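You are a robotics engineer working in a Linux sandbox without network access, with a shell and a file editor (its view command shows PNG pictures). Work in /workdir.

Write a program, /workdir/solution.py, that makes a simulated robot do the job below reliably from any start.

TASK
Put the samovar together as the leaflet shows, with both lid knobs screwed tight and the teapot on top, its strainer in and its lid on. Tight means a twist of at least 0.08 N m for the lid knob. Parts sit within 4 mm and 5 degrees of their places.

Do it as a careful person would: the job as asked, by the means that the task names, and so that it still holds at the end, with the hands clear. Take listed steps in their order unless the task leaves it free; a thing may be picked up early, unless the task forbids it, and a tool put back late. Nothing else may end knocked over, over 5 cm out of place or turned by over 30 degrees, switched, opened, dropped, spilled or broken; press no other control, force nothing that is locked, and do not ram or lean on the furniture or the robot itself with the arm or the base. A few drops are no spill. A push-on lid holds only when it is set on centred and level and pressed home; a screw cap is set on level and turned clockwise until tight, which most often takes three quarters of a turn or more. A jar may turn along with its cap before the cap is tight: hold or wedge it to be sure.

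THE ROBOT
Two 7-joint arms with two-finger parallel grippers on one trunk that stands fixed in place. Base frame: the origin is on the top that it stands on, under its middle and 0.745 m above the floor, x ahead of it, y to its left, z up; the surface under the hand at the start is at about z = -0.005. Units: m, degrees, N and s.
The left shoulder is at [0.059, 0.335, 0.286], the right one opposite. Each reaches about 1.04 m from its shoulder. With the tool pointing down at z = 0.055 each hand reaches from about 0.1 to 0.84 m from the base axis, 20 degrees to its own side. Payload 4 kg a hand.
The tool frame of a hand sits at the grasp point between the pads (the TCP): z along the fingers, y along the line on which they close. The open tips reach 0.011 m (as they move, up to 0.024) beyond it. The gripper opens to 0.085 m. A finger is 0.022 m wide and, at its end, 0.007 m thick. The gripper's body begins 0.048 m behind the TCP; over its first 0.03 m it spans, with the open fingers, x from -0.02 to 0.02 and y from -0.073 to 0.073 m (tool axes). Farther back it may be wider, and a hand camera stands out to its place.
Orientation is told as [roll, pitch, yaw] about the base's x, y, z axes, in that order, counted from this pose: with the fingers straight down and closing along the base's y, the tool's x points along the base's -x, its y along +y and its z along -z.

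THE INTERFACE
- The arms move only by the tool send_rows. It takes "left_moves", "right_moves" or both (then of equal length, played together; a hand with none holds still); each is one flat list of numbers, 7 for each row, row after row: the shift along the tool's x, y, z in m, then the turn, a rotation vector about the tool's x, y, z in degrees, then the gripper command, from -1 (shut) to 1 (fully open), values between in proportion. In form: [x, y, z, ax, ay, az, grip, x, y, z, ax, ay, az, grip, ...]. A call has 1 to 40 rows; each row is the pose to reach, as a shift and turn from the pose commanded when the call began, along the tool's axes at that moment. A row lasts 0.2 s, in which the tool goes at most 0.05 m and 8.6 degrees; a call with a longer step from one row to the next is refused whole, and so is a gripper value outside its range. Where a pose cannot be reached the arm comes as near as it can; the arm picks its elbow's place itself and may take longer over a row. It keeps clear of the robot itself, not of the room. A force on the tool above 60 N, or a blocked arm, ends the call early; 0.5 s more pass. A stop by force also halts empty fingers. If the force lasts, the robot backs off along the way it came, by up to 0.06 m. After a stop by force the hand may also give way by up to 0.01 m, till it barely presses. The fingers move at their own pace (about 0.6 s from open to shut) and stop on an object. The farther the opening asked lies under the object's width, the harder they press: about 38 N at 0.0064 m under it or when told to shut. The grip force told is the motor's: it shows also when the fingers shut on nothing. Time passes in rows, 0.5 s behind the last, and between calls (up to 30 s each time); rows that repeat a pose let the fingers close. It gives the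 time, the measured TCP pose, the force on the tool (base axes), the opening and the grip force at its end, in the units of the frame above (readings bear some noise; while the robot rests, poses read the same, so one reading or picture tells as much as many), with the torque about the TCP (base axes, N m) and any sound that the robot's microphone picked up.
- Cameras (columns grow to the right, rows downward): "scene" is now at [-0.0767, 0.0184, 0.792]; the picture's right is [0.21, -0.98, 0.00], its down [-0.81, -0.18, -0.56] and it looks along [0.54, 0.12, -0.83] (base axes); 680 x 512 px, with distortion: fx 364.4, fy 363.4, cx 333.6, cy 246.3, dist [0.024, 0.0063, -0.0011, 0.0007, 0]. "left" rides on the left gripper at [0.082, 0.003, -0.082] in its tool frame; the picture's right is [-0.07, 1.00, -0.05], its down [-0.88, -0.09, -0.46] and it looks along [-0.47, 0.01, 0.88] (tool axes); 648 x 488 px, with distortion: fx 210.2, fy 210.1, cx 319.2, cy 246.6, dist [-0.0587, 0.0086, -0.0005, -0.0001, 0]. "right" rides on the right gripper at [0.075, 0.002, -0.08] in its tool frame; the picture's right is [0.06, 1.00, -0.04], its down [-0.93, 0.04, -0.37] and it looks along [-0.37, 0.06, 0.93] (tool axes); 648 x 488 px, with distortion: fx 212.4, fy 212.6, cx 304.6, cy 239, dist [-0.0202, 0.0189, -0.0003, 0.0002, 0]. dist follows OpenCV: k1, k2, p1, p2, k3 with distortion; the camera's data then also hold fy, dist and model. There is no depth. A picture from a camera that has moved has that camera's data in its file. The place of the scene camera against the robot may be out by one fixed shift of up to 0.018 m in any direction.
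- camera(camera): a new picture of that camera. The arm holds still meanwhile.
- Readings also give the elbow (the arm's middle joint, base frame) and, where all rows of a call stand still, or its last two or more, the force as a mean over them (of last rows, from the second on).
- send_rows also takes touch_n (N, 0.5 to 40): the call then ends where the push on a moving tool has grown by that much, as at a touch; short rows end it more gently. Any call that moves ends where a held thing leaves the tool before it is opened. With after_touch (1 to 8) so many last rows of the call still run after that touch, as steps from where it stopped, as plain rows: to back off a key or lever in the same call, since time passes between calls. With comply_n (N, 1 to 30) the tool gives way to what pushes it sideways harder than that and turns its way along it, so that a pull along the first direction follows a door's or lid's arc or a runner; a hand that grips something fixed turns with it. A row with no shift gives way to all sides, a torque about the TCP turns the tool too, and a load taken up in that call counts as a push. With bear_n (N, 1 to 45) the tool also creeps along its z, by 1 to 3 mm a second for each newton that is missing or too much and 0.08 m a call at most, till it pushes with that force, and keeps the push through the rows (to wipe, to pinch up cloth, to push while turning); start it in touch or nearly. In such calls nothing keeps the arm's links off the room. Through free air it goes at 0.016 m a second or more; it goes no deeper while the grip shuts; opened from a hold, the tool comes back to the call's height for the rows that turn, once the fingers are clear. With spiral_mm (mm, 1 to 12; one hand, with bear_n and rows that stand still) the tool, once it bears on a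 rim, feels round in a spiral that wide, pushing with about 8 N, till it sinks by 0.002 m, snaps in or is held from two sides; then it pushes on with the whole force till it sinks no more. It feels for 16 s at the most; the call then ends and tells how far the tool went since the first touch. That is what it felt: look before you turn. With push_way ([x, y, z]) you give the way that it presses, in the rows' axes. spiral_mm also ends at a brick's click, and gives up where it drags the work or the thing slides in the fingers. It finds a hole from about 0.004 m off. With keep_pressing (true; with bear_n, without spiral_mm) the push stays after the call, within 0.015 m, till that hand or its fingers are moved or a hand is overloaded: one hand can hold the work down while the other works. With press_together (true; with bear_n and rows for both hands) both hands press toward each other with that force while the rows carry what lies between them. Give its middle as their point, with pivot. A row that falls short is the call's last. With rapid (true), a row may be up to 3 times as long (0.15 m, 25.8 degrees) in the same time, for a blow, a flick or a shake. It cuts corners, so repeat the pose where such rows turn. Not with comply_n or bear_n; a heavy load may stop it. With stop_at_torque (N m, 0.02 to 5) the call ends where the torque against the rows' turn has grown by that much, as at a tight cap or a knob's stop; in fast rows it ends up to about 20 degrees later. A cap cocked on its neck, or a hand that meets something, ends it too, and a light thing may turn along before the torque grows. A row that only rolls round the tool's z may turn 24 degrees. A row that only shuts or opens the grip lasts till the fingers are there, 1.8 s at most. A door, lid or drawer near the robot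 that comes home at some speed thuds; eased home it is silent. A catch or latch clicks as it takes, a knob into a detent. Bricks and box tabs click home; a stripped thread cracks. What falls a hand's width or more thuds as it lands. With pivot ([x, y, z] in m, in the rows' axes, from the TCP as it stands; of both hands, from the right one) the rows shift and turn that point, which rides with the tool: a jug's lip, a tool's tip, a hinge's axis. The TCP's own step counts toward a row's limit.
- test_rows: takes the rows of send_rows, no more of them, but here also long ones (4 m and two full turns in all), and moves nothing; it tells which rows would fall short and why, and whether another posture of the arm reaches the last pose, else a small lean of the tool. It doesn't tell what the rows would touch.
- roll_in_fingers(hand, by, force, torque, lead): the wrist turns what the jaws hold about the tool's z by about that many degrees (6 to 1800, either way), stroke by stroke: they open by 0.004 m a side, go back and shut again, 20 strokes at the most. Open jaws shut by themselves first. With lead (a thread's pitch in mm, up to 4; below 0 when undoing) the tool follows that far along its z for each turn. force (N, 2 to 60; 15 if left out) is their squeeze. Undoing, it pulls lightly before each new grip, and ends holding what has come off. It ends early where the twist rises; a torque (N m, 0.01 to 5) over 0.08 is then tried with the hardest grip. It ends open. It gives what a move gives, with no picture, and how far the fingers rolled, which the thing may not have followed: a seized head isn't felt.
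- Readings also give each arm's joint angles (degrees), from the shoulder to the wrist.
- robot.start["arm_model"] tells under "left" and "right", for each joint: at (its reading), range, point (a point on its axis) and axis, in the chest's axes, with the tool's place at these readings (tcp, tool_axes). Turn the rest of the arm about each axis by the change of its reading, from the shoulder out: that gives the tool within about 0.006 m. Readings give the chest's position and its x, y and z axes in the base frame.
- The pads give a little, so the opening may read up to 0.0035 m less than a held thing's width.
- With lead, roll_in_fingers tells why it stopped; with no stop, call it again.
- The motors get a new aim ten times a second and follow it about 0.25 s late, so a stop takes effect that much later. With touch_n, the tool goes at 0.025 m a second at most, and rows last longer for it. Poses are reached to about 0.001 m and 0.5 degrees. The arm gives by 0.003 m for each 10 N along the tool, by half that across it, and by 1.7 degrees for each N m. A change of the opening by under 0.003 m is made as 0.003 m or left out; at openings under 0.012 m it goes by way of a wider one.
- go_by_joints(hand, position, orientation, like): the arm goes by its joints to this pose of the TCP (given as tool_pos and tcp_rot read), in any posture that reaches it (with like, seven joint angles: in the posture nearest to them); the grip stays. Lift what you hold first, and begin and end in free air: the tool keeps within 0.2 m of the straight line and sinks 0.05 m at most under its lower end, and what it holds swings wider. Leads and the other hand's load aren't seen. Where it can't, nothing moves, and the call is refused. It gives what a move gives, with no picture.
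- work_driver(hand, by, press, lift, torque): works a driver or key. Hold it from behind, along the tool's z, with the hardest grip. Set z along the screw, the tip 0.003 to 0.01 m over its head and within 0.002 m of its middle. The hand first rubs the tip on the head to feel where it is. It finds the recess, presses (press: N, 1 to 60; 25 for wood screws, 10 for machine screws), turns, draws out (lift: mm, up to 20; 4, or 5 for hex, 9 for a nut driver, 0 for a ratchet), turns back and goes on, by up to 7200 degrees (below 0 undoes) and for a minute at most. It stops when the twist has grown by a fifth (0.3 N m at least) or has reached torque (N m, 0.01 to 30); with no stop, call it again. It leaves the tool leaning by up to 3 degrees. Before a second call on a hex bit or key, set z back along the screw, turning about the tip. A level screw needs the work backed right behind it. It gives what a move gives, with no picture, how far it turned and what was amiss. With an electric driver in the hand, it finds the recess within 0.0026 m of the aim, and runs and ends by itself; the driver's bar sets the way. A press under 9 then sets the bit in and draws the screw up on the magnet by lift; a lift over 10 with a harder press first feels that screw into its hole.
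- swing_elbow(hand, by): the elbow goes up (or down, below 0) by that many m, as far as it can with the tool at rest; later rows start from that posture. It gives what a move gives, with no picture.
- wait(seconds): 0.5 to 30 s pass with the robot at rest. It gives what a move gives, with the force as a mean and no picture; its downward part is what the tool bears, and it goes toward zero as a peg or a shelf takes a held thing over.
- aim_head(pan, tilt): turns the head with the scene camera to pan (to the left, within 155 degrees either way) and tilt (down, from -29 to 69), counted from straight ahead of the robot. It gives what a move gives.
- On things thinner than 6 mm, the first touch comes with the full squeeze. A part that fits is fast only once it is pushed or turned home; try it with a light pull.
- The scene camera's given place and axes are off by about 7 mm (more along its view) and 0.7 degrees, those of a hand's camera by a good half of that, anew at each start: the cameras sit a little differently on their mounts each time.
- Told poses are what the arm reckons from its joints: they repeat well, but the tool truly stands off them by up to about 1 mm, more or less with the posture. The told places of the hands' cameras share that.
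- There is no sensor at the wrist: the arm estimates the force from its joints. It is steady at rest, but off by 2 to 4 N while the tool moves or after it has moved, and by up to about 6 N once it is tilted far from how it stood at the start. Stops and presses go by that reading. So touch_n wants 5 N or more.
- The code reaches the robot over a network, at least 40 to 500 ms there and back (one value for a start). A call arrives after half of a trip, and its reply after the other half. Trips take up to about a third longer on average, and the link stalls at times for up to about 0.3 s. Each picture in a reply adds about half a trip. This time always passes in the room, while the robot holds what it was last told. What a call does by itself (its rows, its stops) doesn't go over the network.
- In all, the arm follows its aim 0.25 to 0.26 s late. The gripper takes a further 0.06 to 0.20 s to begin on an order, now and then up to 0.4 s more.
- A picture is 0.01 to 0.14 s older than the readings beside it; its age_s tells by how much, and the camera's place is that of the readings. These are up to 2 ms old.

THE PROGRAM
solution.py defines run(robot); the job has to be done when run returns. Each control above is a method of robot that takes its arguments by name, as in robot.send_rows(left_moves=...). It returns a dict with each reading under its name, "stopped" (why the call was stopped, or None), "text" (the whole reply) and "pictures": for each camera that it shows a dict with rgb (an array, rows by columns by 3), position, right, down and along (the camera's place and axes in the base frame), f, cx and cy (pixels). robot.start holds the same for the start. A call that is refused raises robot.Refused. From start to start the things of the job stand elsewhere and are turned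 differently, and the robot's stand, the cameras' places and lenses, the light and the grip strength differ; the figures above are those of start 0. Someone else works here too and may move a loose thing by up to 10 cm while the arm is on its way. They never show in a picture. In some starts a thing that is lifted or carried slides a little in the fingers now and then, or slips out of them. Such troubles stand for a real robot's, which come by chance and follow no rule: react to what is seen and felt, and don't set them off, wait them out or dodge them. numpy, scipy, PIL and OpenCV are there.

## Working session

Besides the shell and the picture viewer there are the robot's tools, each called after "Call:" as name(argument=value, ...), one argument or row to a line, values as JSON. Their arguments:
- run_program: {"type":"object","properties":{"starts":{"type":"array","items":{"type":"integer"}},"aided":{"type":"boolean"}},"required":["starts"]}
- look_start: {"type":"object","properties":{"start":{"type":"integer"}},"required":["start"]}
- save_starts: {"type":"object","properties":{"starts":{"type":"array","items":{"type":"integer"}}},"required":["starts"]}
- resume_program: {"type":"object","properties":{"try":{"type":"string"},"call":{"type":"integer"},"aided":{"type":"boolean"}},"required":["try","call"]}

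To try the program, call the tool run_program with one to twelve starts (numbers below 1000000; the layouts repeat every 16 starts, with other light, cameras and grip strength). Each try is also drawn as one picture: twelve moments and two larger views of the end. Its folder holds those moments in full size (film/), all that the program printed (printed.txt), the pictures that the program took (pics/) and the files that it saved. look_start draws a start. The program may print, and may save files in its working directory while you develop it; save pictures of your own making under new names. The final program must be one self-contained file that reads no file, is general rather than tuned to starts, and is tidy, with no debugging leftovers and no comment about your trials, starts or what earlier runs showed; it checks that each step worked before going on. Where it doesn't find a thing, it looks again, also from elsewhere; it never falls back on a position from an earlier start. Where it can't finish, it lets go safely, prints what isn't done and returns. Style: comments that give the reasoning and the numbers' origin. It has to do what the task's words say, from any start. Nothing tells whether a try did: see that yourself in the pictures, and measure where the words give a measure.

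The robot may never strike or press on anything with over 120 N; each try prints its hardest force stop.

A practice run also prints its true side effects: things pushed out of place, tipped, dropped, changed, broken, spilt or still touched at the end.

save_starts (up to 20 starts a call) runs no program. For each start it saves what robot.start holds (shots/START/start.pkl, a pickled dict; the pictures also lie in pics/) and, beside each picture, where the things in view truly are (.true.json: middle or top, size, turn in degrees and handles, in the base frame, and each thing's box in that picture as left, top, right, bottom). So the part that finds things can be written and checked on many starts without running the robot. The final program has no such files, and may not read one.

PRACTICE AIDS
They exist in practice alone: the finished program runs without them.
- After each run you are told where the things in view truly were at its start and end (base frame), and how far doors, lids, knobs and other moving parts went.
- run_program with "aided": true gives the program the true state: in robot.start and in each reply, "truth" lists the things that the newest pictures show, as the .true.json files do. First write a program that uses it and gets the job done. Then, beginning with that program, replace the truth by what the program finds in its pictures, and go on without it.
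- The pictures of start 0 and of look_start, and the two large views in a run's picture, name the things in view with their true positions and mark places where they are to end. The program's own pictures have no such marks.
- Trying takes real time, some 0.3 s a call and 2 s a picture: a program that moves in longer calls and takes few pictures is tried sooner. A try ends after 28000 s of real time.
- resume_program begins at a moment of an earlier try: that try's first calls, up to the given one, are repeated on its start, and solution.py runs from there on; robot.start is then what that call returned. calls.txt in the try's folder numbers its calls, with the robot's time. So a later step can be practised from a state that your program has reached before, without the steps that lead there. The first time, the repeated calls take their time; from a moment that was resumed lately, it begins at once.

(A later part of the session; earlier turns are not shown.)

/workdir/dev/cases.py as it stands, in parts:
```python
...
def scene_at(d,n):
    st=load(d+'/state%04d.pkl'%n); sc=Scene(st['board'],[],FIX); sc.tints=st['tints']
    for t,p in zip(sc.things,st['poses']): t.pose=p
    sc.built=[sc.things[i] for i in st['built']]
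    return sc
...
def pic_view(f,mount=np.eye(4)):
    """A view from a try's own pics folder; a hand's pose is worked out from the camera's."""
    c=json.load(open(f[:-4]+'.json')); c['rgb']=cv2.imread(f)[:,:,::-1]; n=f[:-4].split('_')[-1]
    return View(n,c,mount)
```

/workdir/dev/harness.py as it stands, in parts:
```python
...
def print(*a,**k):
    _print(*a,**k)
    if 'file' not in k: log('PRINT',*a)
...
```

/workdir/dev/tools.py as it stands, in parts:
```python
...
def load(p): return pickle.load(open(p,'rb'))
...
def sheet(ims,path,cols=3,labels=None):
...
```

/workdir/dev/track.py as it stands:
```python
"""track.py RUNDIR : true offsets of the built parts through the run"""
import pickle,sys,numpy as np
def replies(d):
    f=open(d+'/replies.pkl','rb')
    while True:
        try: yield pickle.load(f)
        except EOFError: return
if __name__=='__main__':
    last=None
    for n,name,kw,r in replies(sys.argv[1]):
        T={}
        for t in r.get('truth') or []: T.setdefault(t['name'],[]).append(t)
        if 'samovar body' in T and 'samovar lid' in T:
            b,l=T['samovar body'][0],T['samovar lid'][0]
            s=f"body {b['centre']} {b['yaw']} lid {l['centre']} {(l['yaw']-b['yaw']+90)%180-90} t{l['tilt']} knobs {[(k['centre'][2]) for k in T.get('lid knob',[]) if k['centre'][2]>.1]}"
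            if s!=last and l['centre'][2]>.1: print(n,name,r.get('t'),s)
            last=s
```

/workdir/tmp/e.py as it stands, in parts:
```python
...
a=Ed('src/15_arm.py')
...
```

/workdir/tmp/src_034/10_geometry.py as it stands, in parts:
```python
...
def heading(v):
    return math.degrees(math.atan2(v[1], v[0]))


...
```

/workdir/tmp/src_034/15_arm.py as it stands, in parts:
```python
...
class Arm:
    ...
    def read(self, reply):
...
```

```bash
cd /workdir && cat dev/lab.py dev/cases.py | head -150; cat dev/harness.py; cat dev/build.py
```

```text
"""Offline bench: loads the sources as one module."""
import glob,sys,pickle,time,types,os
sys.path.insert(0,'/workdir/dev')
for _f in sorted(glob.glob(os.environ.get('SRC','/workdir/src')+'/*.py')): exec(compile(open(_f).read(),_f,'exec'))
from tools import sheet,truth,load
np.set_printoptions(precision=4,suppress=True,linewidth=170)
def tool_of(r,n):
    p=shift(*r[n+'_tool_pos']); p[:3,:3]=Rotation.from_euler('xyz',r[n+'_tcp_rot'],degrees=True).as_matrix(); return p@FINGERS_DOWN
def view_of(f,mounts=None):
    c=load(f); n=c.get('cam')
    if n is None:
        n=min(('left','right'),key=lambda h:np.linalg.norm(np.array(c['read'][h+'_tool_pos'])-c['position']))
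    m=(mounts or {}).get(n,np.eye(4))
    v=View(n,c,m) if n=='scene' else View(n,c,m,tool_of(c['read'],n),c['read'][n+'_gripper_width'])
    v.truth=c.get('truth'); v.file=f; v.read=c.get('read'); return v
def survey_of(n,mounts=None): return [view_of(f,mounts) for f in sorted(glob.glob(f'/workdir/data/s{n}/v*.pkl'))]
def true_pose(t):
    p=shift(*t['centre'])@turn(z=t['yaw'])@turn(y=-t['tilt'])@shift(z=-t['size'][2]/2)
    if t['name']=='samovar body': p=p@shift(y=0.0355)
    return p
def cal(n): return load(f'/workdir/data/cal{n}.pkl')
def crop(v,centre,size,px=400,marks=(),gamma=0.75,upright=True):
    """A virtual camera from the same eye, aimed at centre."""
    z=unit(centre-v.eye); x=unit(np.cross(z,UP)) if abs(z[2])<0.97 and upright else unit(np.cross(v.pose[:3,1],z)); y=np.cross(z,x)
    t=(np.arange(px)-px/2+.5)*size/px; P=centre+t[None,:,None]*x+t[:,None,None]*y
    im=cv2.remap(v.rgb,v.project(P).astype(np.float32),None,cv2.INTER_CUBIC)
    im=np.ascontiguousarray((255*(im.clip(0,255)/255.)**gamma).astype(np.uint8)[:,:,::-1]); d=np.linalg.norm(centre-v.eye)
    for pts,col in marks:
        q=pts-v.eye; q=q/(q@z)[:,None]*d
        for a,b in zip(q@x/size*px+px/2-.5,q@y/size*px+px/2-.5): cv2.circle(im,(int(a*16),int(b*16)),14,col,-1,cv2.LINE_AA,4)
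    return im
def truths(V):
    T={(t['name'],tuple(t['centre'])):t for v in V for t in v.truth or []}; d={}
    for k in sorted(T): d.setdefault(k[0],[]).append(T[k])
    return d
NAMES={'body':'samovar body','lid':'samovar lid','teapot':'dotted teapot','crown':'samovar crown','strainer':'tea strainer','leaflet':'samovar leaflet'}
def error(kind,P,T):
    ts=T[NAMES.get(kind.name,kind.name)]; off=shift(y=-0.0965*(kind.name=='leaflet'))
    mid=lambda t:carry(true_pose(t)@off,kind.middle)
    t=min(ts,key=lambda t:np.linalg.norm(mid(t)-carry(P,kind.middle)))
    return (carry(P,kind.middle)-mid(t))*1000,tilt_of(P)-t['tilt'],wrap(heading(P[:,0])-t['yaw'],kind.period) if kind.period else 0
from track import replies
def run_views(d,want=None):
    """call number -> View, for a try's folder"""
    st=load(sorted(glob.glob(d+'/state*.pkl'))[0]); out={}; last=None
    for n,name,kw,r in replies(d):
        if 'left_tool_pos' in r: last=r
        if name=='camera' and (want is None or n in want):
            c=kw['camera']; p=dict(r['pictures'][c]); p['rgb']=cv2.imdecode(p['rgb'],1)
            v=View(c,p,st['mounts'][c]) if c=='scene' else View(c,p,st['mounts'][c],tool_of(last,c),last[c+'_gripper_width'])
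            v.truth=r.get('truth'); out[n]=v
    return out
KINDS={k.name:k for k in (BODY,LID,CROWN,TEAPOT,STRAINER,TEAPOT_LID,TAP,KNOB,BLOCK,LEAFLET)}
"""exec after lab.py: recorded seek / study steps."""
import re
def steps(d,what):
    """(state call, first call, last call, thing name, line)"""
    out=[]; st=0; prev=0
    for l in open(d+'/log.txt'):
        m=re.match(r' *(\d+) +[\d.]+ +(.*)',l)
        if not m: continue
        n,rest=int(m.group(1)),m.group(2)
        if rest.startswith('== advance'): st=prev=n
        if rest.startswith(what+' '):
            out.append((st,prev,n,re.search(r'(teapot lid|tap handle|lid knob|strainer|teapot|crown|lid|body)',rest).group(1),rest.strip()))
        if re.match('seek|study|inspect|study_seat',rest): prev=n
    return out
FIX=[box((-0.15,0.02),(-0.06,0.06),(-0.1,1)),box((-0.15,0.09),(-0.06,0.06),(-0.1,0.14))]
for x,y,z in((0.059,0.335,0.286),(0.059,-0.335,0.286)):
    FIX+=[cylinder(0.048,-0.1,z,x,y),cylinder(0.085,z-0.09,z+0.06,x,y),box((x-0.057,x+0.057),(y-0.057,y+0.057),(-0.1,0.004))]
def scene_at(d,n):
    st=load(d+'/state%04d.pkl'%n); sc=Scene(st['board'],[],FIX); sc.tints=st['tints']
    for t,p in zip(sc.things,st['poses']): t.pose=p
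    sc.built=[sc.things[i] for i in st['built']]
    return sc
def thing_of(sc,name):
    c=[t for t in sc.things if t.kind.name==name]
    return min(c,key=lambda t:(t.pose is not None)+2*(t in sc.built))
def true_of(sc,thing,V):
    ts=None
    for v in V: ts=[t for t in v.truth or [] if t['name']==NAMES.get(thing.kind.name,thing.kind.name)] or ts
    if not ts: return None
    twin=[t for t in sc.things if t.kind is thing.kind and t is not thing and t.pose is not None]
    return true_pose(max(ts,key=lambda t:math.dist(t['centre'],twin[0].middle) if twin else 0))
def show(V,kind,poses,path,size=0.16,px=260,cols=5,centre=None):
    c=carry(poses[0],kind.middle) if centre is None else centre
    ims=[crop(v,c,size,px,[(outline(v,kind.shape,P)[0][::2],col) for P,col in zip(poses,((0,255,0),(0,0,255),(255,128,0))) if P is not None]) for v in V]
    sheet(ims,path,cols,[v.camera for v in V])
import json
def pic_view(f,mount=np.eye(4)):
    """A view from a try's own pics folder; a hand's pose is worked out from the camera's."""
    c=json.load(open(f[:-4]+'.json')); c['rgb']=cv2.imread(f)[:,:,::-1]; n=f[:-4].split('_')[-1]
    return View(n,c,mount)

# ---- development harness (not part of the final program) ----
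import pickle, time, base64, zlib, traceback
np.set_printoptions(precision=4, suppress=True, linewidth=200)
_LOG=open('log.txt','w'); _CALLS=open('replies.pkl','wb'); _S=dict(n=0,t=0.0,truth={},job=None,depth=0,pics=0)
NAMES={'body':'samovar body','lid':'samovar lid','teapot':'dotted teapot','crown':'samovar crown','strainer':'tea strainer','leaflet':'samovar leaflet'}
def log(*a): print(f"{_S['n']:4d} {_S['t']:6.1f}"+' '*_S['depth'],*a,file=_LOG,flush=True)
_print=print
def print(*a,**k):
    _print(*a,**k)
    if 'file' not in k: log('PRINT',*a)
def _true_pose(t):
    p=shift(*t['centre'])@turn(z=t['yaw'])@turn(y=-t['tilt'])@shift(z=-t['size'][2]/2)
    return p@shift(y={'samovar body':0.0355,'samovar leaflet':-0.0965}.get(t['name'],0))
def err(kind,P):
    ts=_S['truth'].get(NAMES.get(kind.name,kind.name))
    if P is None: return 'None'
    if not ts: return f'{carry(P,kind.middle)} tilt {tilt_of(P):.1f}'
    mid=lambda t:carry(_true_pose(t),kind.middle)
    t=min(ts,key=lambda t:np.linalg.norm(mid(t)-carry(P,kind.middle)))
    return f"err{((carry(P,kind.middle)-mid(t))*1000).round(1)} tilt {tilt_of(P):.1f}/{t['tilt']}"+(f" yaw {wrap(heading(P[:,0])-t['yaw'],kind.period):.1f}" if kind.period else '')
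class Logged:
    def __init__(s,robot):
        s.r=robot; s.Refused=robot.Refused; s.start=robot.start; s.note('start',{},robot.start)
    def note(s,name,kw,r):
        slim={k:v for k,v in r.items() if k!='pictures'}
        slim['pictures']={c:{**p,'rgb':cv2.imencode('.png',np.asarray(p['rgb'],np.uint8),[cv2.IMWRITE_PNG_COMPRESSION,1])[1]} for c,p in (r.get('pictures') or {}).items()}
        pickle.dump((_S['n'],name,kw,slim),_CALLS); _CALLS.flush(); _S['t']=r.get('t',_S['t'])
        seen={}
        for t in r.get('truth') or []: seen.setdefault(t['name'],[]).append(t)
        if name=='camera': _S['truth'].update(seen)
        if r.get('stopped') or r.get('heard'): log('!',name,(r.get('stopped') or '')[:150],r.get('heard') or '',r.get('fingers rolled',''))
    def __getattr__(s,name):
        def call(**kw):
            _S['n']+=1; key=next((k for k in kw if k.endswith('_moves')),None); forced=False
            if name=='send_rows' and _S.get('drop') and len(kw[key])>7*7:
                rows=np.reshape(kw[key],(-1,7)); k=int(_S['rng'].integers(1,max(2,min(len(rows)-4,24)))); rows=rows[:k+4]; rows[k:,6]=1
                kw[key]=rows.ravel().tolist(); _S['drop']=False; forced=True
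            r=getattr(s.r,name)(**kw)
            if forced: r={**r,'stopped':'practice drop'}
            s.note(name,kw,r); return r
        return call
def _state(j):
    ix=lambda t:j.scene.things.index(t)
    return dict(n=_S['n'],mounts=j.mounts,board=j.scene.board,tints=j.scene.tints,poses=[t.pose for t in j.scene.things],built=[ix(t) for t in j.built],tight=[ix(t) for t in getattr(j,'tight',[])],
                busy=j.busy and j.busy.name,arms=[(a.aim,a.asked,a.held and ix(a.held),a.hold,a.width) for a in j.arms])
def _restore(j,st):
    j.mounts=st['mounts']; sc=Scene(st['board'],[],j.fixtures()); sc.tints=st['tints']; j.scene=sc; j.seats=seats_of(sc)
    for t,p in zip(sc.things,st['poses']): t.pose=p
    j.built=[sc.things[i] for i in st['built']]; j.tight={sc.things[i] for i in st['tight']};
    for t in j.built[:-1]: t.views=[collections.namedtuple('V','camera')('old')]
    j.busy=next((a for a in j.arms if a.name==st['busy']),None)
    for a,(aim,asked,held,hold,width) in zip(j.arms,st['arms']): a.aim,a.asked,a.held,a.hold,a.width=aim,asked,held and sc.things[held],hold,width
    _S['n']=st['n']
def _word(x):
    if isinstance(x,Arm): return x.name
    if isinstance(x,Thing): return x.kind.name
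    if isinstance(x,Grasp): return f'grasp(w{x.width} tilt {lean_of(x.pose):.0f})'
    if isinstance(x,Plan): return f'plan({x.worth:.0f} {x.arm.name} {_word(x.grasp)} to {x.goal[:3,3].round(3)} tilt {tilt_of(x.goal):.0f})'
    if isinstance(x,Push): return f'push({x.arm.name} lean {lean_of(x.first):.0f} by {(x.last-x.first)[:3,3].round(3)})'
    if isinstance(x,(tuple,list)): return ' '.join(map(_word,x))
    if isinstance(x,(float,np.floating)): return f'{x:.4f}'
    return str(x) if isinstance(x,(bool,int,str,np.bool_)) else ''
_lk=likeness
def likeness(*a,**k):
    _S['like']=_lk(*a,**k); return _S['like']
def _trace(name,after=None):
    f=getattr(Job,name,None)
    if f is None: return
    def g(j,*a,**k):
        if name =='advance': pickle.dump(_state(j),open(f"state{_S['n']:04d}.pkl",'wb')); log('==',name,_word(a))
        t0=time.process_time(); _S['like']=-1; pre=a[0].hold if name=='check_hold' else None
        try: r=f(j,*a,**k)
        except Trouble as e: log(name,_word(a),'TROUBLE',e,'like %.2f'%_S['like']); raise
        if name not in('advance',): log(name,_word(a),'->',_word(r),after(j,*a,**({'pre':pre} if pre is not None else {})) if after else '',f'[{time.process_time()-t0:.0f}s]'*(time.process_time()-t0>3))
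        return r
    setattr(Job,name,g)
_q=lambda a:f'q{(a.joints*a.signs).round().astype(int)} F{np.array(a.reply[a.name+"_force"])}'
_trace('advance'); _trace('push'); _trace('prepare'); _trace('recover'); _trace('note_fall',lambda j,t,p:f'at {p[:3,3]}'); _trace('seek',lambda j,t:err(t.kind,t.pose)+' like %.2f'%_S['like'])
_trace('get_bearings',lambda j:''.join(f'\n      {t.kind.name} {err(t.kind,t.pose)}' for t in j.scene.things))
_trace('study',lambda j,a,t:err(t.kind,t.pose)+f' at {t.middle.round(3)}'+' like %.2f'%_lk(t.views,t.kind.shape,t.pose,j.scene.others(t)))
_trace('level',lambda j,t,v:err(t.kind,t.pose)+' like %.2f'%_S['like'])
def _offs(j): return ' '.join('%s:%.1f/%.1f'%(t.kind.name[:3],1000*math.hypot(*o[:2,3]),heading(o[:,0])) for t in j.built for o in [inverse(j.due(t))@t.pose])
_trace('study_seat',lambda j,a,p:'base '+err(j.seats[p].base.kind,j.seats[p].base.pose))
_trace('inspect',lambda j,a,p:_offs(j))
_pa=Scene.pin_askew
def _pin(s,t,v,*a):
    r=_pa(s,t,v,*a); log('pin_askew',t.kind.name,r,err(t.kind,t.pose),'like %.2f'%_lk(v,t.kind.shape,t.pose,s.others(t))); return r
Scene.pin_askew=_pin
_st=still_there
def still_there(v,t,o):
    r=_st(v,t,o); P=fit([v],t.kind.shape,t.pose,shift(*t.middle),SEATED,o); log('still_there',t.kind.name,r,'%.1f mm like %.2f'%(1000*distance(P,t.pose),_lk([v],t.kind.shape,P,o))); return r
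_trace('close_on',lambda j,a,t,g:f'{a.opening} '+_q(a))
_trace('check_hold',lambda j,a,pre:err(a.held.kind,a.pose@a.hold)+' like %.2f'%_S['like']+f' moved {((carry(a.hold,a.held.kind.middle)-carry(pre,a.held.kind.middle))*1000).round(1)} {turn_of(a.hold@inverse(pre)).round(1)}')
_trace('lower',lambda j,a,g,h:f'off {((a.pose@a.hold-g)[:2,3]*1000).round(1)} '+_q(a))
_trace('screw',lambda j,a,*r:_q(a)+f' z {a.pose[2,3]:.4f}')
_pick=Job.pick
def _p(j,a,*r): _pick(j,a,*r); j.look(a); log('REF',a.name,a.held.kind.name,a.hold.round(5).tolist().__repr__().replace(' ',''))
Job.pick=_p
_bring=Job.bring
def _b(j,a,t):
    name=a.held.kind.name; done=_S.setdefault('dropped',collections.Counter())
    _S['drop']=done[name]<1+(name=='lid knob') and _S['rng'].random()<DROPS.get(name,0); done[name]+=_S['drop']
    try: _bring(j,a,t)
    finally: _S['drop']=False
Job.bring=_b
_nm=Job.next_move
def _n(j,p):
    if p.kind in (KNOB,TAP) and tilt_of(p.pose)>45 and p.views and not hasattr(p,'pushed'):
        p.pushed=True
        if _S['rng'].random()<DROPS.get('push',0):
            for s in sorted(free_slides(j.scene,p),key=lambda s:math.dist(p.middle+s,j.scene.body.middle))[:12]:
                u=push_for(j.scene,[j.busy],p,s)
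                if u: log('practice push',s,p.middle); return u,False
    return _nm(j,p)
Job.next_move=_n
_trace('run_down',lambda j,a:_q(a))
_run=run
def run(robot):
    t0=time.time(); robot=Logged(robot); _S['rng']=np.random.default_rng(1 if RESUME else int(np.asarray(robot.start['pictures']['scene']['rgb'],np.int64).sum()))
    if RESUME:
        Job.get_bearings=lambda j:_restore(j,pickle.loads(zlib.decompress(base64.b64decode(RESUME))))
    try: _run(robot)
    except Exception: log(traceback.format_exc()); _print(traceback.format_exc()[-600:])
    log('END real %.0f s, cpu %.0f s'%(time.time()-t0,time.process_time()))
"""build.py [final | STATEFILE]"""
import glob,sys,base64,zlib
src='\n\n\n'.join(open(f).read().strip('\n') for f in sorted(glob.glob('/workdir/src/*.py')))+'\n'
arg=sys.argv[1] if len(sys.argv)>1 else None
if arg!='final':
    src+='\nDROPS=%s\n'%__import__('os').environ.get('DROPS','{}')
    src+='\nRESUME=%r\n'%(base64.b64encode(zlib.compress(open(arg,'rb').read())) if arg else None)+open('/workdir/dev/harness.py').read()
open('/workdir/solution.py','w').write(src); print(len(src.splitlines()),'lines')
```

```bash
cd /workdir && cat src/25_parts.py; grep -h "level teapot *->" runs/03[0-3]*/log.txt | grep -o "yaw [-0-9.]*" | awk '{print $2}' | sort -n | tr '\n' ' '; echo; grep -h "level body" runs/03[0-3]*/log.txt | grep -o "yaw [-0-9.]*" | awk '{print $2}' | sort -n | uniq -c | tr '\n' ' '; python3 dev/build.py
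```

```text
class Kind:
    """A kind of thing. Its frame lies in the middle of its foot, with z along its axis.

    core, marks: its turned shapes. The marks are those that show how a round core is turned.
    solids: the room that it takes. period: the turn after which it looks the same (0: any).
    colour: bounds on lightness, red over green and green over blue, as logarithms against the board's.
    tilts: the turns about its x, or about x and y, at which it can lie still.
    grips: the grasps that are firm enough to set it on. spare_grips: others that do to turn it over.
    least: the likeness that it needs in close views. Chance gives up to 0.3, the rims of other round things 0.5.
    """

    def __init__(self, name, core, solids, colour, marks=(), period=0, tilts=(0,), grips=(), spare_grips=(),
                 tone=None, least=0.4):
        self.name, self.solids, self.colour, self.period, self.least = name, solids, colour, period, least
        self.grips, self.all_grips = grips, [*grips, *spare_grips]
        self.shape, self.core = Shape([*core, *marks], tone), Shape(core, tone)
        self.marks = marks and Shape(marks)
        self.skin = self.shape.corners[::3, :3]
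        self.middle = UP * self.shape.corners[:, 2].max() / 2
        self.radius = np.linalg.norm(self.skin - self.middle, axis=1).max()
        self.rests = []  # with the middle over the origin
        for tilt in tilts:
            rest = turn(*np.ravel(tilt)) @ shift(*-self.middle)
            self.rests.append(shift(z=-carry(rest, self.shape.corners[:, :3])[:, 2].min()) @ rest if tilt else shift())

    def stances(self, rest):
        """The turns about the vertical in which a search has to try one of the rests."""
        if 5 < tilt_of(rest) < 175:
            return [turn(z=yaw) @ rest for yaw in range(0, 360, 24)]
        return [turn(z=yaw) @ rest for yaw in range(0, self.period if self.period and not self.marks else 1, 30)]


class Thing:
    """A thing of some kind, and where it is believed to be."""

    def __init__(self, kind, pose=None):
        self.kind, self.pose = kind, pose
        self.views = []  # the close views taken since it was last moved
        self.misses = []  # where it was last seen from close by, then where it has been looked for in vain
        self.tries = []  # the arms and tool poses that have gone for it; if it is still there, they did not do

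    @property
    def middle(self):
        return carry(self.pose, self.kind.middle)

    def hides(self, points, eye):
        points, eye = carry(inverse(self.pose), points), carry(inverse(self.pose), eye)
        way = self.kind.middle - eye
        hidden = way @ way - (unit(points - eye) @ way) ** 2 < self.kind.radius ** 2  # the rays that come near it
        if hidden.any():
            hidden[hidden.nonzero()] = self.kind.shape.hides(points[hidden], eye)
        return hidden

    def lost(self):
        """Forgets where the thing is, and gives the trouble to raise."""
        self.misses.append(self.middle)
        self.pose, self.views = None, []
        return Trouble(f"the {self.kind.name} is not where it was")


Grasp = collections.namedtuple("Grasp", "pose width cost")


def grip(z, width, yaws=range(0, 360, 15), tilts=range(-165, 181, 15), aside=0.0, depth=0.005, cost=0.0):
    """Ways to pinch a thing across its axis at height z, with the finger tips `depth` beyond that place.

    Slanted pads may also take it off their middle, which keeps their lower corners off the table.
    """
    return [Grasp(turn(z=yaw) @ shift(0, aside, z) @ turn(y=tilt) @ FINGERS_DOWN
                  @ shift(off, 0, depth - tip_reach(width)), width, cost + 500 * abs(off))
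            for yaw in yaws for tilt in tilts for off in ((0, -0.004, 0.004) if 30 <= tilt % 90 <= 60 else (0,))]


def ring(x, z):
    """One of the four rings of the tap handle's bow."""
    return lathe((4, -3), (8.2, -3), (8.2, 3), (4, 3), (4, -3), (8.2, -3), pose=shift(x, 0, z) @ turn(x=90))


PALE = (-0.9, 2.0), (0.07, 0.4), (0.06, 0.55)
BLACK = (-2.0, -0.2), (0.05, 0.33), (0.03, 0.35)
GOLDEN = (-1.0, 0.6), (0.2, 0.6), (0.3, 1.5)
RED = (-1.5, 0.6), (0.42, 2.0), (-0.5, 1.5)

COCK = lathe((0, 65), (11.1, 65), (11.1, 92.3), (8.3, 92.3), (6.2, 89.3), (6.2, 67), (0, 67), pose=shift(y=-0.1213))
PINS = [lathe((0, 9), (2.3, 9), (2.3, 21.7), (0, 21.7), pose=shift(x)) for x in (0.062, -0.062)]
SOCKET, STUDS = Shape([COCK]), [(pin[0][0, 3], Shape([pin])) for pin in PINS]

BODY = Kind("body",
            [lathe((35, 15), (35, 45), (70, 60), (77, 80), (81, 110), (84.5, 154), (86.4, 154), (86.4, 159.3),
                   (82.7, 159.3), (74.2, 67), (0, 67))],
            [cylinder(0.087, 0.08, 0.16), cylinder(0.077, 0.052, 0.08), cylinder(0.048, 0, 0.052),
             box((-0.061, 0.061), (-0.061, 0.061), (0, 0.021)),
             box((-0.12, 0.12), (-0.032, 0.032), (0.115, 0.147)), box((-0.006, 0.006), (-0.157, 0), (0.055, 0.087)),
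             cylinder(0.0115, 0.065, 0.0925, y=-0.1213)], PALE, period=360,
            marks=[*rod((112, -29, 139, 7.5), (112, 29, 139, 7.5)), *rod((-112, -29, 139, 7.5), (-112, 29, 139, 7.5)),
                   *rod((0, -78, 80, 6), (0, -112, 80, 6)),
                   *rod((0, -130, 80, 4.5), (0, -147.5, 78, 4.5), (0, -152.5, 56, 4.5)),
                   COCK])
LID = Kind("lid", [lathe((0, 0), (80, 0), (80, 7), (87.7, 7), (87.7, 10.5), (23.8, 11), (23.8, 35), (0, 35))],
           [cylinder(0.088, 0, 0.011), cylinder(0.024, 0, 0.036), *(cylinder(0.0025, 0, 0.022, x) for x, _ in STUDS)],
           PALE, period=180, marks=PINS,
           grips=grip(0.026, 0.048, tilts=range(-30, 31, 10), depth=0.007))
CROWN = Kind("crown",
             [lathe((25, 20), (25, 0), (28, 0), (28, 17.6), (46, 30.6), (46, 49.5), (43.6, 49.5), (42.6, 35),
                    (20, 33.5), (20, 20))],
             [cylinder(0.028, 0, 0.02), cylinder(0.04, 0.02, 0.034), cylinder(0.046, 0.026, 0.034)]
             + [wall for yaw in range(0, 360, 30)
                for wall in placed(turn(z=yaw), [box((0.043, 0.046), (-0.012, 0.012), (0.034, 0.05))])],
             PALE, tilts=(0, 60, 90, 180), least=0.53,
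             grips=grip(0.044, 0.0045, tilts=(-10, 0, 10), aside=0.0445, depth=0.0065),
             spare_grips=grip(0.0455, 0.0045, tilts=(-60, -45, -30, 30, 45, 60), aside=0.0445, cost=10)
             + grip(0.006, 0.056, tilts=range(105, 256, 15), cost=20))
TEAPOT = Kind("teapot",
              [lathe((0, 0), (28.6, 0), (35.5, 10), (41.9, 20), (45.7, 31), (44.6, 42), (39.3, 52), (27.4, 62),
                     (27.4, 71.6), (24.9, 71.6), (24.9, 60), (40, 30), (0, 4))],
              [cylinder(0.046, 0, 0.05), cylinder(0.038, 0, 0.057), cylinder(0.028, 0, 0.072),
               box((-0.078, 0.078), (-0.007, 0.007), (0.022, 0.0615)),
               box((-0.078, -0.056), (-0.007, 0.007), (0.06, 0.064)),
               box((0.065, 0.078), (-0.007, 0.007), (0.06, 0.068))],
              RED, period=360, tilts=(0, 57),  # on its foot, or on the cone above that
              marks=[*rod((40, 0, 27.6, 7), (58.5, 0, 39.2, 7), (74.4, 0, 66.3, 3.6)),
                     *rod((-36, 0, 53.5, 4), (-63, 0, 60, 4), (-73.6, 0, 45.7, 4), (-61, 0, 29, 4), (-42, 0, 26, 4))],
              grips=grip(0.068, 0.0555, [*range(-60, 61, 15), *range(120, 241, 15)], (-15, -8, 0, 8, 15), depth=0.0055),
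              spare_grips=grip(0.068, 0.0555, tilts=range(-60, 61, 12), depth=0.002, cost=10))
STRAINER = Kind("strainer",
                [lathe((0, 0), (18.8, 0), (22.6, 30), (27, 30), (27, 38.5), (21.5, 38.5), (16.7, 2), (0, 2))],
                [cylinder(0.022, 0, 0.03), cylinder(0.027, 0.03, 0.039)], PALE, tilts=(0, 75, 180), least=0.5,
                grips=grip(0.036, 0.0535, tilts=range(-30, 31, 15), depth=0.0055),
                spare_grips=grip(0.034, 0.0535, tilts=(-90, -75, -60, -45, 45, 60, 75, 90))
                + grip(0.008, 0.0415, tilts=range(105, 256, 15), cost=10))
TEAPOT_LID = Kind("teapot lid",
                  [lathe((0, 0), (19, 0), (19, 7), (28, 8.7), (19, 12.3), (6.1, 15.4), (7.3, 27), (6.1, 28.5),
                         (0, 28.5))],
                  [cylinder(0.028, 0, 0.013), cylinder(0.0075, 0, 0.029)], RED,
                  tilts=(0, 50, 138),  # on its plug, on plug and brim, or on brim and knob
                  grips=grip(0.024, 0.0145, tilts=range(-60, 61, 15)), spare_grips=grip(0.0087, 0.056, cost=20))
TAP = Kind("tap handle",
           [lathe((0, 0), (5.6, 0), (6, 19), (10.4, 19), (10.4, 22.5), (3, 22.5), (3, 27)),
            ring(0, 0.035), ring(0, 0.055), ring(0.011, 0.045), ring(-0.011, 0.045)],
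           [cylinder(0.006, 0, 0.027), cylinder(0.0105, 0.019, 0.023),
            box((-0.0082, 0.0082), (-0.003, 0.003), (0.027, 0.063)),
            box((-0.0195, 0.0195), (-0.003, 0.003), (0.037, 0.053))],
           GOLDEN, period=180, tone=(0, 1, -1), tilts=(0, 100, (0, 72)),  # on its stem, flat, or on the bow's edge
           grips=grip(0.048, 0.006, yaws=(0, 180), tilts=range(-40, 41, 10))
           + grip(0.045, 0.0385, yaws=(90, 270), tilts=range(-45, 46, 15), depth=0.012, cost=15),
           spare_grips=grip(0.021, 0.021, yaws=(90, 270), tilts=range(-130, 131, 5), cost=20)
           + grip(0.045, 0.006, yaws=(0, 180), tilts=range(-120, 121, 10), cost=10))
KNOB = Kind("lid knob",
            [lathe((0, 8), (3.1, 8), (3.1, 0), (9.3, 0), (9.3, 2), (7.6, 8.5), (12.4, 15.2), (12.4, 25), (9.7, 28.7),
                   (0, 29.5))],
            [cylinder(0.0125, 0, 0.03)], BLACK, tilts=(0, 90, 180), tone=(0, -0.3, -0.3),
            grips=grip(0.02, 0.025, tilts=(0,)),
            spare_grips=grip(0.02, 0.025, tilts=range(15, 360, 15))
            + grip(0.0165, 0.025, tilts=(-150, -135, -120, 120, 135, 150)))
BLOCK = Kind("wooden block", [lathe((0, 0), (25, 0), (25, 20), (6.5, 20), (6.5, 1), (0, 1))],
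             [cylinder(0.025, 0, 0.02)], GOLDEN)
# The leaflet leans back by 30 degrees. It is known by its edges and by the rules between its ten panels.
LEAFLET = Kind("leaflet",
               [bar for x in (-210, -123, -41, 41, 123, 210) for bar in rod((x, 0, 0, 0.3), (x, 153, 265, 0.3))]
               + [bar for y, z in ((0, 0), (72, 125), (140, 243), (153, 265))
                  for bar in rod((-210, y, z, 0.3), (210, y, z, 0.3))],
               placed(turn(x=-30), [box((-0.225, 0.225), (-0.008, 0.1), (0, 0.32))])
               + [box((-0.225, 0.225), (0.07, 0.2), (0, 0.13))], PALE, period=360)
-0.7 -0.6 -0.6 -0.5 -0.5 -0.5 -0.5 -0.5 -0.4 -0.4 -0.4 -0.3 -0.3 -0.3 -0.2 -0.2 -0.2 -0.2 -0.1 -0.1 -0.1 -0.1 -0.1 -0.0 -0.0 -0.0 -0.0 -0.0 -0.0 0.0 0.0 0.0 0.0 0.0 0.0 0.1 0.1 0.1 0.1 0.1 0.1 0.1 0.1 0.1 0.1 0.1 0.1 0.1 0.2 0.2 0.3 0.3 0.3 0.3 0.3 0.4 0.4 0.4 0.5 0.5 0.5 1.4 
      1 -2.1       2 -0.7       8 -0.6      13 -0.5      17 -0.4      30 -0.3      21 -0.2      13 -0.1      11 -0.0       7 0.0      16 0.1      20 0.2      17 0.3      10 0.4       5 0.5       2 0.6       2 0.7 2160 lines
```

Call:
run_program(
  starts=[336],
  aided=true,
)

```text
start 336: the program ran to its end; ended at 1054 s after 531 calls; force stops 0; side effects: none; picture: runs/035_start336/film.png
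truly, at the start (base frame, m): tap handle middle [0.54, 0.147, 0.036], turned -46.0 degrees; samovar lid middle [0.594, -0.205, 0.022], turned -84.0 degrees; samovar crown middle [0.356, 0.2, 0.029], turned 123.0 degrees; dotted teapot middle [0.191, 0.15, 0.04], turned -58.0 degrees; tea strainer middle [0.752, -0.142, 0.023], turned -84.0 degrees; teapot lid middle [0.172, 0.331, 0.009], turned 66.0 degrees; lid knob middle [0.678, -0.006, 0.016], turned 121.0 degrees; lid knob middle [0.722, -0.064, 0.016], turned -151.0 degrees; samovar body middle [0.432, -0.006, 0.084], turned 138.0 degrees; wooden block middle [0.44, 0.16, 0.014], turned -132.0 degrees; blue board middle [0.448, 0.012, -0.001], turned 138.0 degrees; samovar leaflet middle [0.47, -0.428, 0.128], turned 136.0 degrees
truly, at the end (base frame, m): tap handle middle [0.489, 0.058, 0.108], turned -42.0 degrees; samovar lid middle [0.408, -0.031, 0.175], turned -43.0 degrees; samovar crown middle [0.408, -0.032, 0.192], turned 82.0 degrees; dotted teapot middle [0.408, -0.031, 0.237], turned 138.0 degrees; tea strainer middle [0.407, -0.031, 0.262], turned -72.0 degrees; teapot lid middle [0.408, -0.031, 0.289], turned 27.0 degrees; lid knob middle [0.363, 0.011, 0.182], turned 9.0 degrees; lid knob middle [0.453, -0.074, 0.182], turned -136.0 degrees; gherkin middle [0.111, -0.59, 0.162], turned -77.0 degrees; open gherkin jar middle [0.09, -0.591, 0.174], turned -117.0 degrees; gherkin middle [0.09, -0.57, 0.164], turned -37.0 degrees; samovar leaflet middle [0.47, -0.428, 0.128], turned 136.0 degrees; gherkin middle [0.033, -0.588, 0.156], turned -132.0 degrees; gherkin middle [0.018, -0.563, 0.16], turned -12.0 degrees
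Trouble: the right arm stopped: stopped in row 6 (right hand): the held thing left the tool; the commanded pose is now the measured one.
Trouble: the right arm stopped: stopped in row 6 (right hand): the held thing left the tool; the commanded pose is now the measured one.
Trouble: the right arm stopped: stopped in row 6 (right hand): the held thing left the tool; the commanded pose is now the measured one.
Trouble: the right arm stopped: stopped in row 4 (right hand): the held thing left the tool; the commanded pose is now the measured one.
The samovar is put together.
```

```bash
cd /workdir && cp tmp/final_034.py solution.py; tail -130 runs/034_start336/calls.txt | cut -c1-150; ls runs/034_start336/pics/*.png | tail -40 | xargs -n1 basename | tr '\n' ' '; cat runs/034_start336/pics/$(ls runs/034_start336/pics | grep json | tail -1); sed -n 1,90p src/40_views.py
```

```text
310 646.7 s send_rows
311 648.0 s send_rows
312 652.6 s send_rows
313 654.9 s send_rows
314 656.6 s send_rows
315 661.2 s send_rows
316 663.5 s send_rows
317 664.8 s send_rows
318 669.4 s send_rows
319 671.9 s send_rows
320 673.7 s send_rows
321 678.4 s send_rows
322 680.6 s send_rows
323 682.3 s send_rows
324 687.0 s send_rows
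325 689.2 s send_rows
326 690.5 s send_rows
327 695.2 s send_rows
328 696.5 s send_rows
329 697.7 s send_rows
330 702.2 s send_rows
331 719.6 s roll_in_fingers
332 720.7 s send_rows
333 722.2 s send_rows
334 723.5 s send_rows
335 724.7 s send_rows
336 726.4 s send_rows
337 727.7 s send_rows
338 727.9 s camera
339 731.7 s send_rows
340 731.9 s camera
341 735.3 s send_rows
342 736.1 s send_rows
343 736.3 s camera
344 739.6 s send_rows
345 740.4 s send_rows
346 740.6 s camera
347 743.5 s send_rows
348 744.4 s send_rows
349 744.6 s camera
350 747.8 s send_rows
351 748.0 s camera
352 749.4 s send_rows
353 750.9 s send_rows
354 753.0 s send_rows
355 755.3 s send_rows
356 755.5 s camera
357 756.9 s send_rows
358 757.8 s send_rows
359 762.1 s send_rows
360 763.3 s send_rows
361 765.0 s send_rows
362 767.0 s send_rows
363 767.2 s camera
364 771.2 s send_rows
365 771.4 s camera
366 774.6 s send_rows
367 774.8 s camera
368 778.0 s send_rows
369 778.2 s camera
370 782.5 s send_rows
371 782.7 s camera
372 785.9 s send_rows
373 786.0 s camera
374 788.1 s send_rows
375 789.6 s send_rows
376 792.7 s send_rows
377 797.1 s send_rows
378 798.4 s send_rows
379 798.6 s camera
380 800.0 s send_rows
381 800.9 s send_rows
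382 804.6 s send_rows
383 805.8 s send_rows
384 807.5 s send_rows
385 809.2 s send_rows
386 809.3 s camera
387 813.2 s send_rows
388 813.4 s camera
389 817.3 s send_rows
390 818.9 s send_rows
391 819.0 s camera
392 821.7 s send_rows
393 822.7 s send_rows
394 822.9 s camera
395 825.8 s send_rows
396 826.7 s send_rows
397 826.9 s camera
398 830.1 s send_rows
399 830.2 s camera
400 832.4 s send_rows
401 833.9 s send_rows
402 836.4 s send_rows
403 840.5 s send_rows
404 840.6 s camera
405 842.1 s send_rows
406 842.9 s send_rows
407 847.6 s send_rows
408 848.9 s send_rows
409 850.7 s send_rows
410 852.2 s send_rows
411 852.3 s camera
412 856.2 s send_rows
413 856.4 s camera
414 860.8 s send_rows
415 861.8 s send_rows
416 862.0 s camera
417 866.9 s send_rows
418 868.0 s send_rows
419 868.1 s camera
420 870.4 s send_rows
421 871.3 s send_rows
422 871.4 s camera
423 874.9 s send_rows
424 875.0 s camera
425 876.6 s send_rows
426 878.3 s send_rows
427 880.6 s send_rows
428 886.0 s send_rows
429 886.2 s camera
430 887.6 s send_rows
431 888.5 s send_rows
432 890.7 s send_rows
433 892.0 s send_rows
434 893.7 s send_rows
435 895.9 s send_rows
436 896.1 s camera
437 900.0 s send_rows
438 900.1 s camera
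439 905.1 s send_rows
302_right.png 310_right.png 317_right.png 319_right.png 321_right.png 325_right.png 328_right.png 331_right.png 333_right.png 341_right.png 382_right.png 384_right.png 388_right.png 391_right.png 394_right.png 396_right.png 401_right.png 408_right.png 410_right.png 413_right.png 415_right.png 417_right.png 419_right.png 425_right.png 432_right.png 434_right.png 438_right.png 441_right.png 444_right.png 446_right.png 451_right.png 458_right.png 460_right.png 464_right.png 467_right.png 470_right.png 472_right.png 477_right.png 484_right.png 486_right.png {"position": [0.4751, -0.0803, 0.4543], "right": [-0.5013, -0.8653, 0.0067], "down": [-0.7651, 0.4469, 0.4635], "along": [-0.4041, 0.2272, -0.8861], "f": 217.2, "cx": 307.4, "cy": 247.9, "fy": 216.8, "dist": [-0.06, 0.0257, 0.0004, 0.0003, 0], "model": "radial", "age_s": 0.051}

# --------------------------------------------------------------------------------------
# Pictures, and the gridded board as their yardstick
# --------------------------------------------------------------------------------------

BOARD_HALF = np.array([0.36, 0.165])
BOARD_THICK = 0.009
GRID = 0.04


def sample(image, pixels):
    """The image at pixel positions of any shape."""
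    count = pixels.size // 2
    rows = np.zeros((count // 256 + 1, 256, 2), np.float32)  # OpenCV takes no very long rows
    rows.reshape(-1, 2)[:count] = pixels.reshape(-1, 2)
    values = cv2.remap(image, rows, None, cv2.INTER_LINEAR, borderMode=cv2.BORDER_REPLICATE)
    return values.reshape(-1, *image.shape[2:])[:count].reshape(pixels.shape[:-1] + image.shape[2:])


def peaks(curves):
    """Where each row is highest, between its samples, counted from the row's middle; and how high."""
    rows = np.arange(len(curves))
    best = np.clip(curves.argmax(1), 1, curves.shape[1] - 2)
    before, top, after = (curves[rows, best + k] for k in (-1, 0, 1))
    part = np.clip((after - before) / 2 / np.maximum(2 * top - before - after, 1e-9), -1, 1)
    return best + part - (curves.shape[1] - 1) / 2, top


def grain_of(image, blur):
    """The way across the edges at each pixel, as the cosine and sine of twice its angle; 0 where plain."""
    smooth = functools.partial(cv2.GaussianBlur, ksize=(0, 0), sigmaX=0.7 * blur)
    dx, dy = (cv2.Scharr(smooth(image), -1, *order, scale=blur / 32) for order in ((1, 0), (0, 1)))
    xx, yy, xy = (smooth(product.mean(2)) for product in (dx * dx, dy * dy, dx * dy))
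    return np.dstack([xx - yy, 2 * xy]) / (xx + yy + 0.025 ** 2)[..., None]  # 2.5 % a pixel is above the noise


class View:
    """One picture, freed of distortion, and where it was taken from."""

    def __init__(self, camera, picture, mount, tool=None, opening=None):
        self.camera, self.tool, self.opening = camera, tool, opening
        self.told = shift(*picture["position"])
        self.told[:3, :3] = np.transpose([picture["right"], picture["down"], picture["along"]])
        self.f = picture["f"]
        # The camera's data count from the picture's corner, OpenCV from the first pixel's middle.
        self.lens = np.array([[self.f, 0, picture["cx"] - 0.5], [0, picture.get("fy", self.f), picture["cy"] - 0.5],
                              [0, 0, 1]])
        self.size = picture["rgb"].shape[1::-1]
        source = cv2.initUndistortRectifyMap(self.lens, np.array(picture.get("dist", [0.0] * 5)), None, self.lens,
                                             self.size, cv2.CV_32FC2)[0]
        self.rgb = np.float32(cv2.remap(np.ascontiguousarray(picture["rgb"], np.uint8), source, None, cv2.INTER_CUBIC))
        self.frame = np.pad(((source >= 2) & (source <= np.subtract(self.size, 3))).all(2)[2:-2, 2:-2], 2)
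        # In logarithms, differences depend neither on the exposure nor on the colour cast.
        # The 20 grey levels keep the grain of black things small.
        self.logs = np.log(self.rgb + 20)
        self.blur, self.grain = 1, grain_of(self.logs, 1)
        self.mount(mount)

    def mount(self, correction):
        """Sets how the camera truly sits, and masks its own hand."""
        self.pose = self.told @ correction
        self.eye = self.pose[:3, 3]
        self.matrix = self.lens @ inverse(self.pose)[:3]
        self.free = self.frame.astype(np.uint8)
        if self.tool is not None:
            for solid in placed(self.tool, finger_solids(self.opening) + HAND_SOLIDS[:1]):
                outline = cv2.convexHull(self.project(skin([solid], 1.0)).round().astype(np.int32))
                cv2.fillConvexPoly(self.free, outline, 0)
        self.free = cv2.erode(self.free, np.ones((3, 3), np.uint8))

    def project(self, points):
        scaled = points @ self.matrix[:, :3].T + self.matrix[:, 3]
        return scaled[..., :2] / np.maximum(scaled[..., 2:], 1e-3)

    def rays(self, pixels):
        """The directions of pixels, in the camera's own axes."""
        return np.concatenate([pixels, np.ones_like(pixels[..., :1])], -1) @ np.linalg.inv(self.lens).T

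    def shows(self, pixels):
        return sample(self.free, pixels) > 0

    def board_colour(self, board):
        """The logarithms of the board's colour here: the middle of the bluer half of what is seen on it."""
        pixels = self.project(carry(board, skin([box(*np.outer(BOARD_HALF, (-1, 1)), (0, 0))], 0.008)))
        colours = sample(self.logs, pixels)[self.shows(pixels)]
        blue = colours @ [-1, 0, 1]
        return np.median(colours[blue >= np.median(blue)], 0) if len(colours) > 20 else np.log([100, 125, 150])

    def softened(self, blur):
```

```bash
cd /workdir && export OMP_NUM_THREADS=1 OPENBLAS_NUM_THREADS=1; cat > tmp/a336.py <<'E'
exec(open('dev/lab.py').read()); exec(open('dev/cases.py').read())
d='runs/035_start336'; fs=sorted(glob.glob(d+'/state*.pkl')); st=load(fs[-1]); M=st['mounts']['right']
sc=scene_at(d,int(fs[-1][-8:-4]))
ims=[];lab=[]
tp=sc.teapot.pose.copy(); print(tp[:3,3],heading(tp[:,0]),heading(sc.body.pose[:,0]))
s0=scene_at(d,int(fs[0][-8:-4])); t0=s0.teapot.pose
for n in [408,410,413,415,417,419,425,432,434,438,441,444,446,451,458,460,464,467,470,472,477,484,486]:
    v=pic_view('runs/034_start336/pics/%d_right.png'%n,M)
    ims.append(cv2.resize(v.rgb.astype(np.uint8)[:,:,::-1],(324,244))); lab.append(str(n))
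sheet(ims,'tmp/a.png',6,lab)
E
python3 tmp/a336.py
```

```text
[ 0.4083 -0.0314  0.2008] 138.175682440594 138.1220140580375
```

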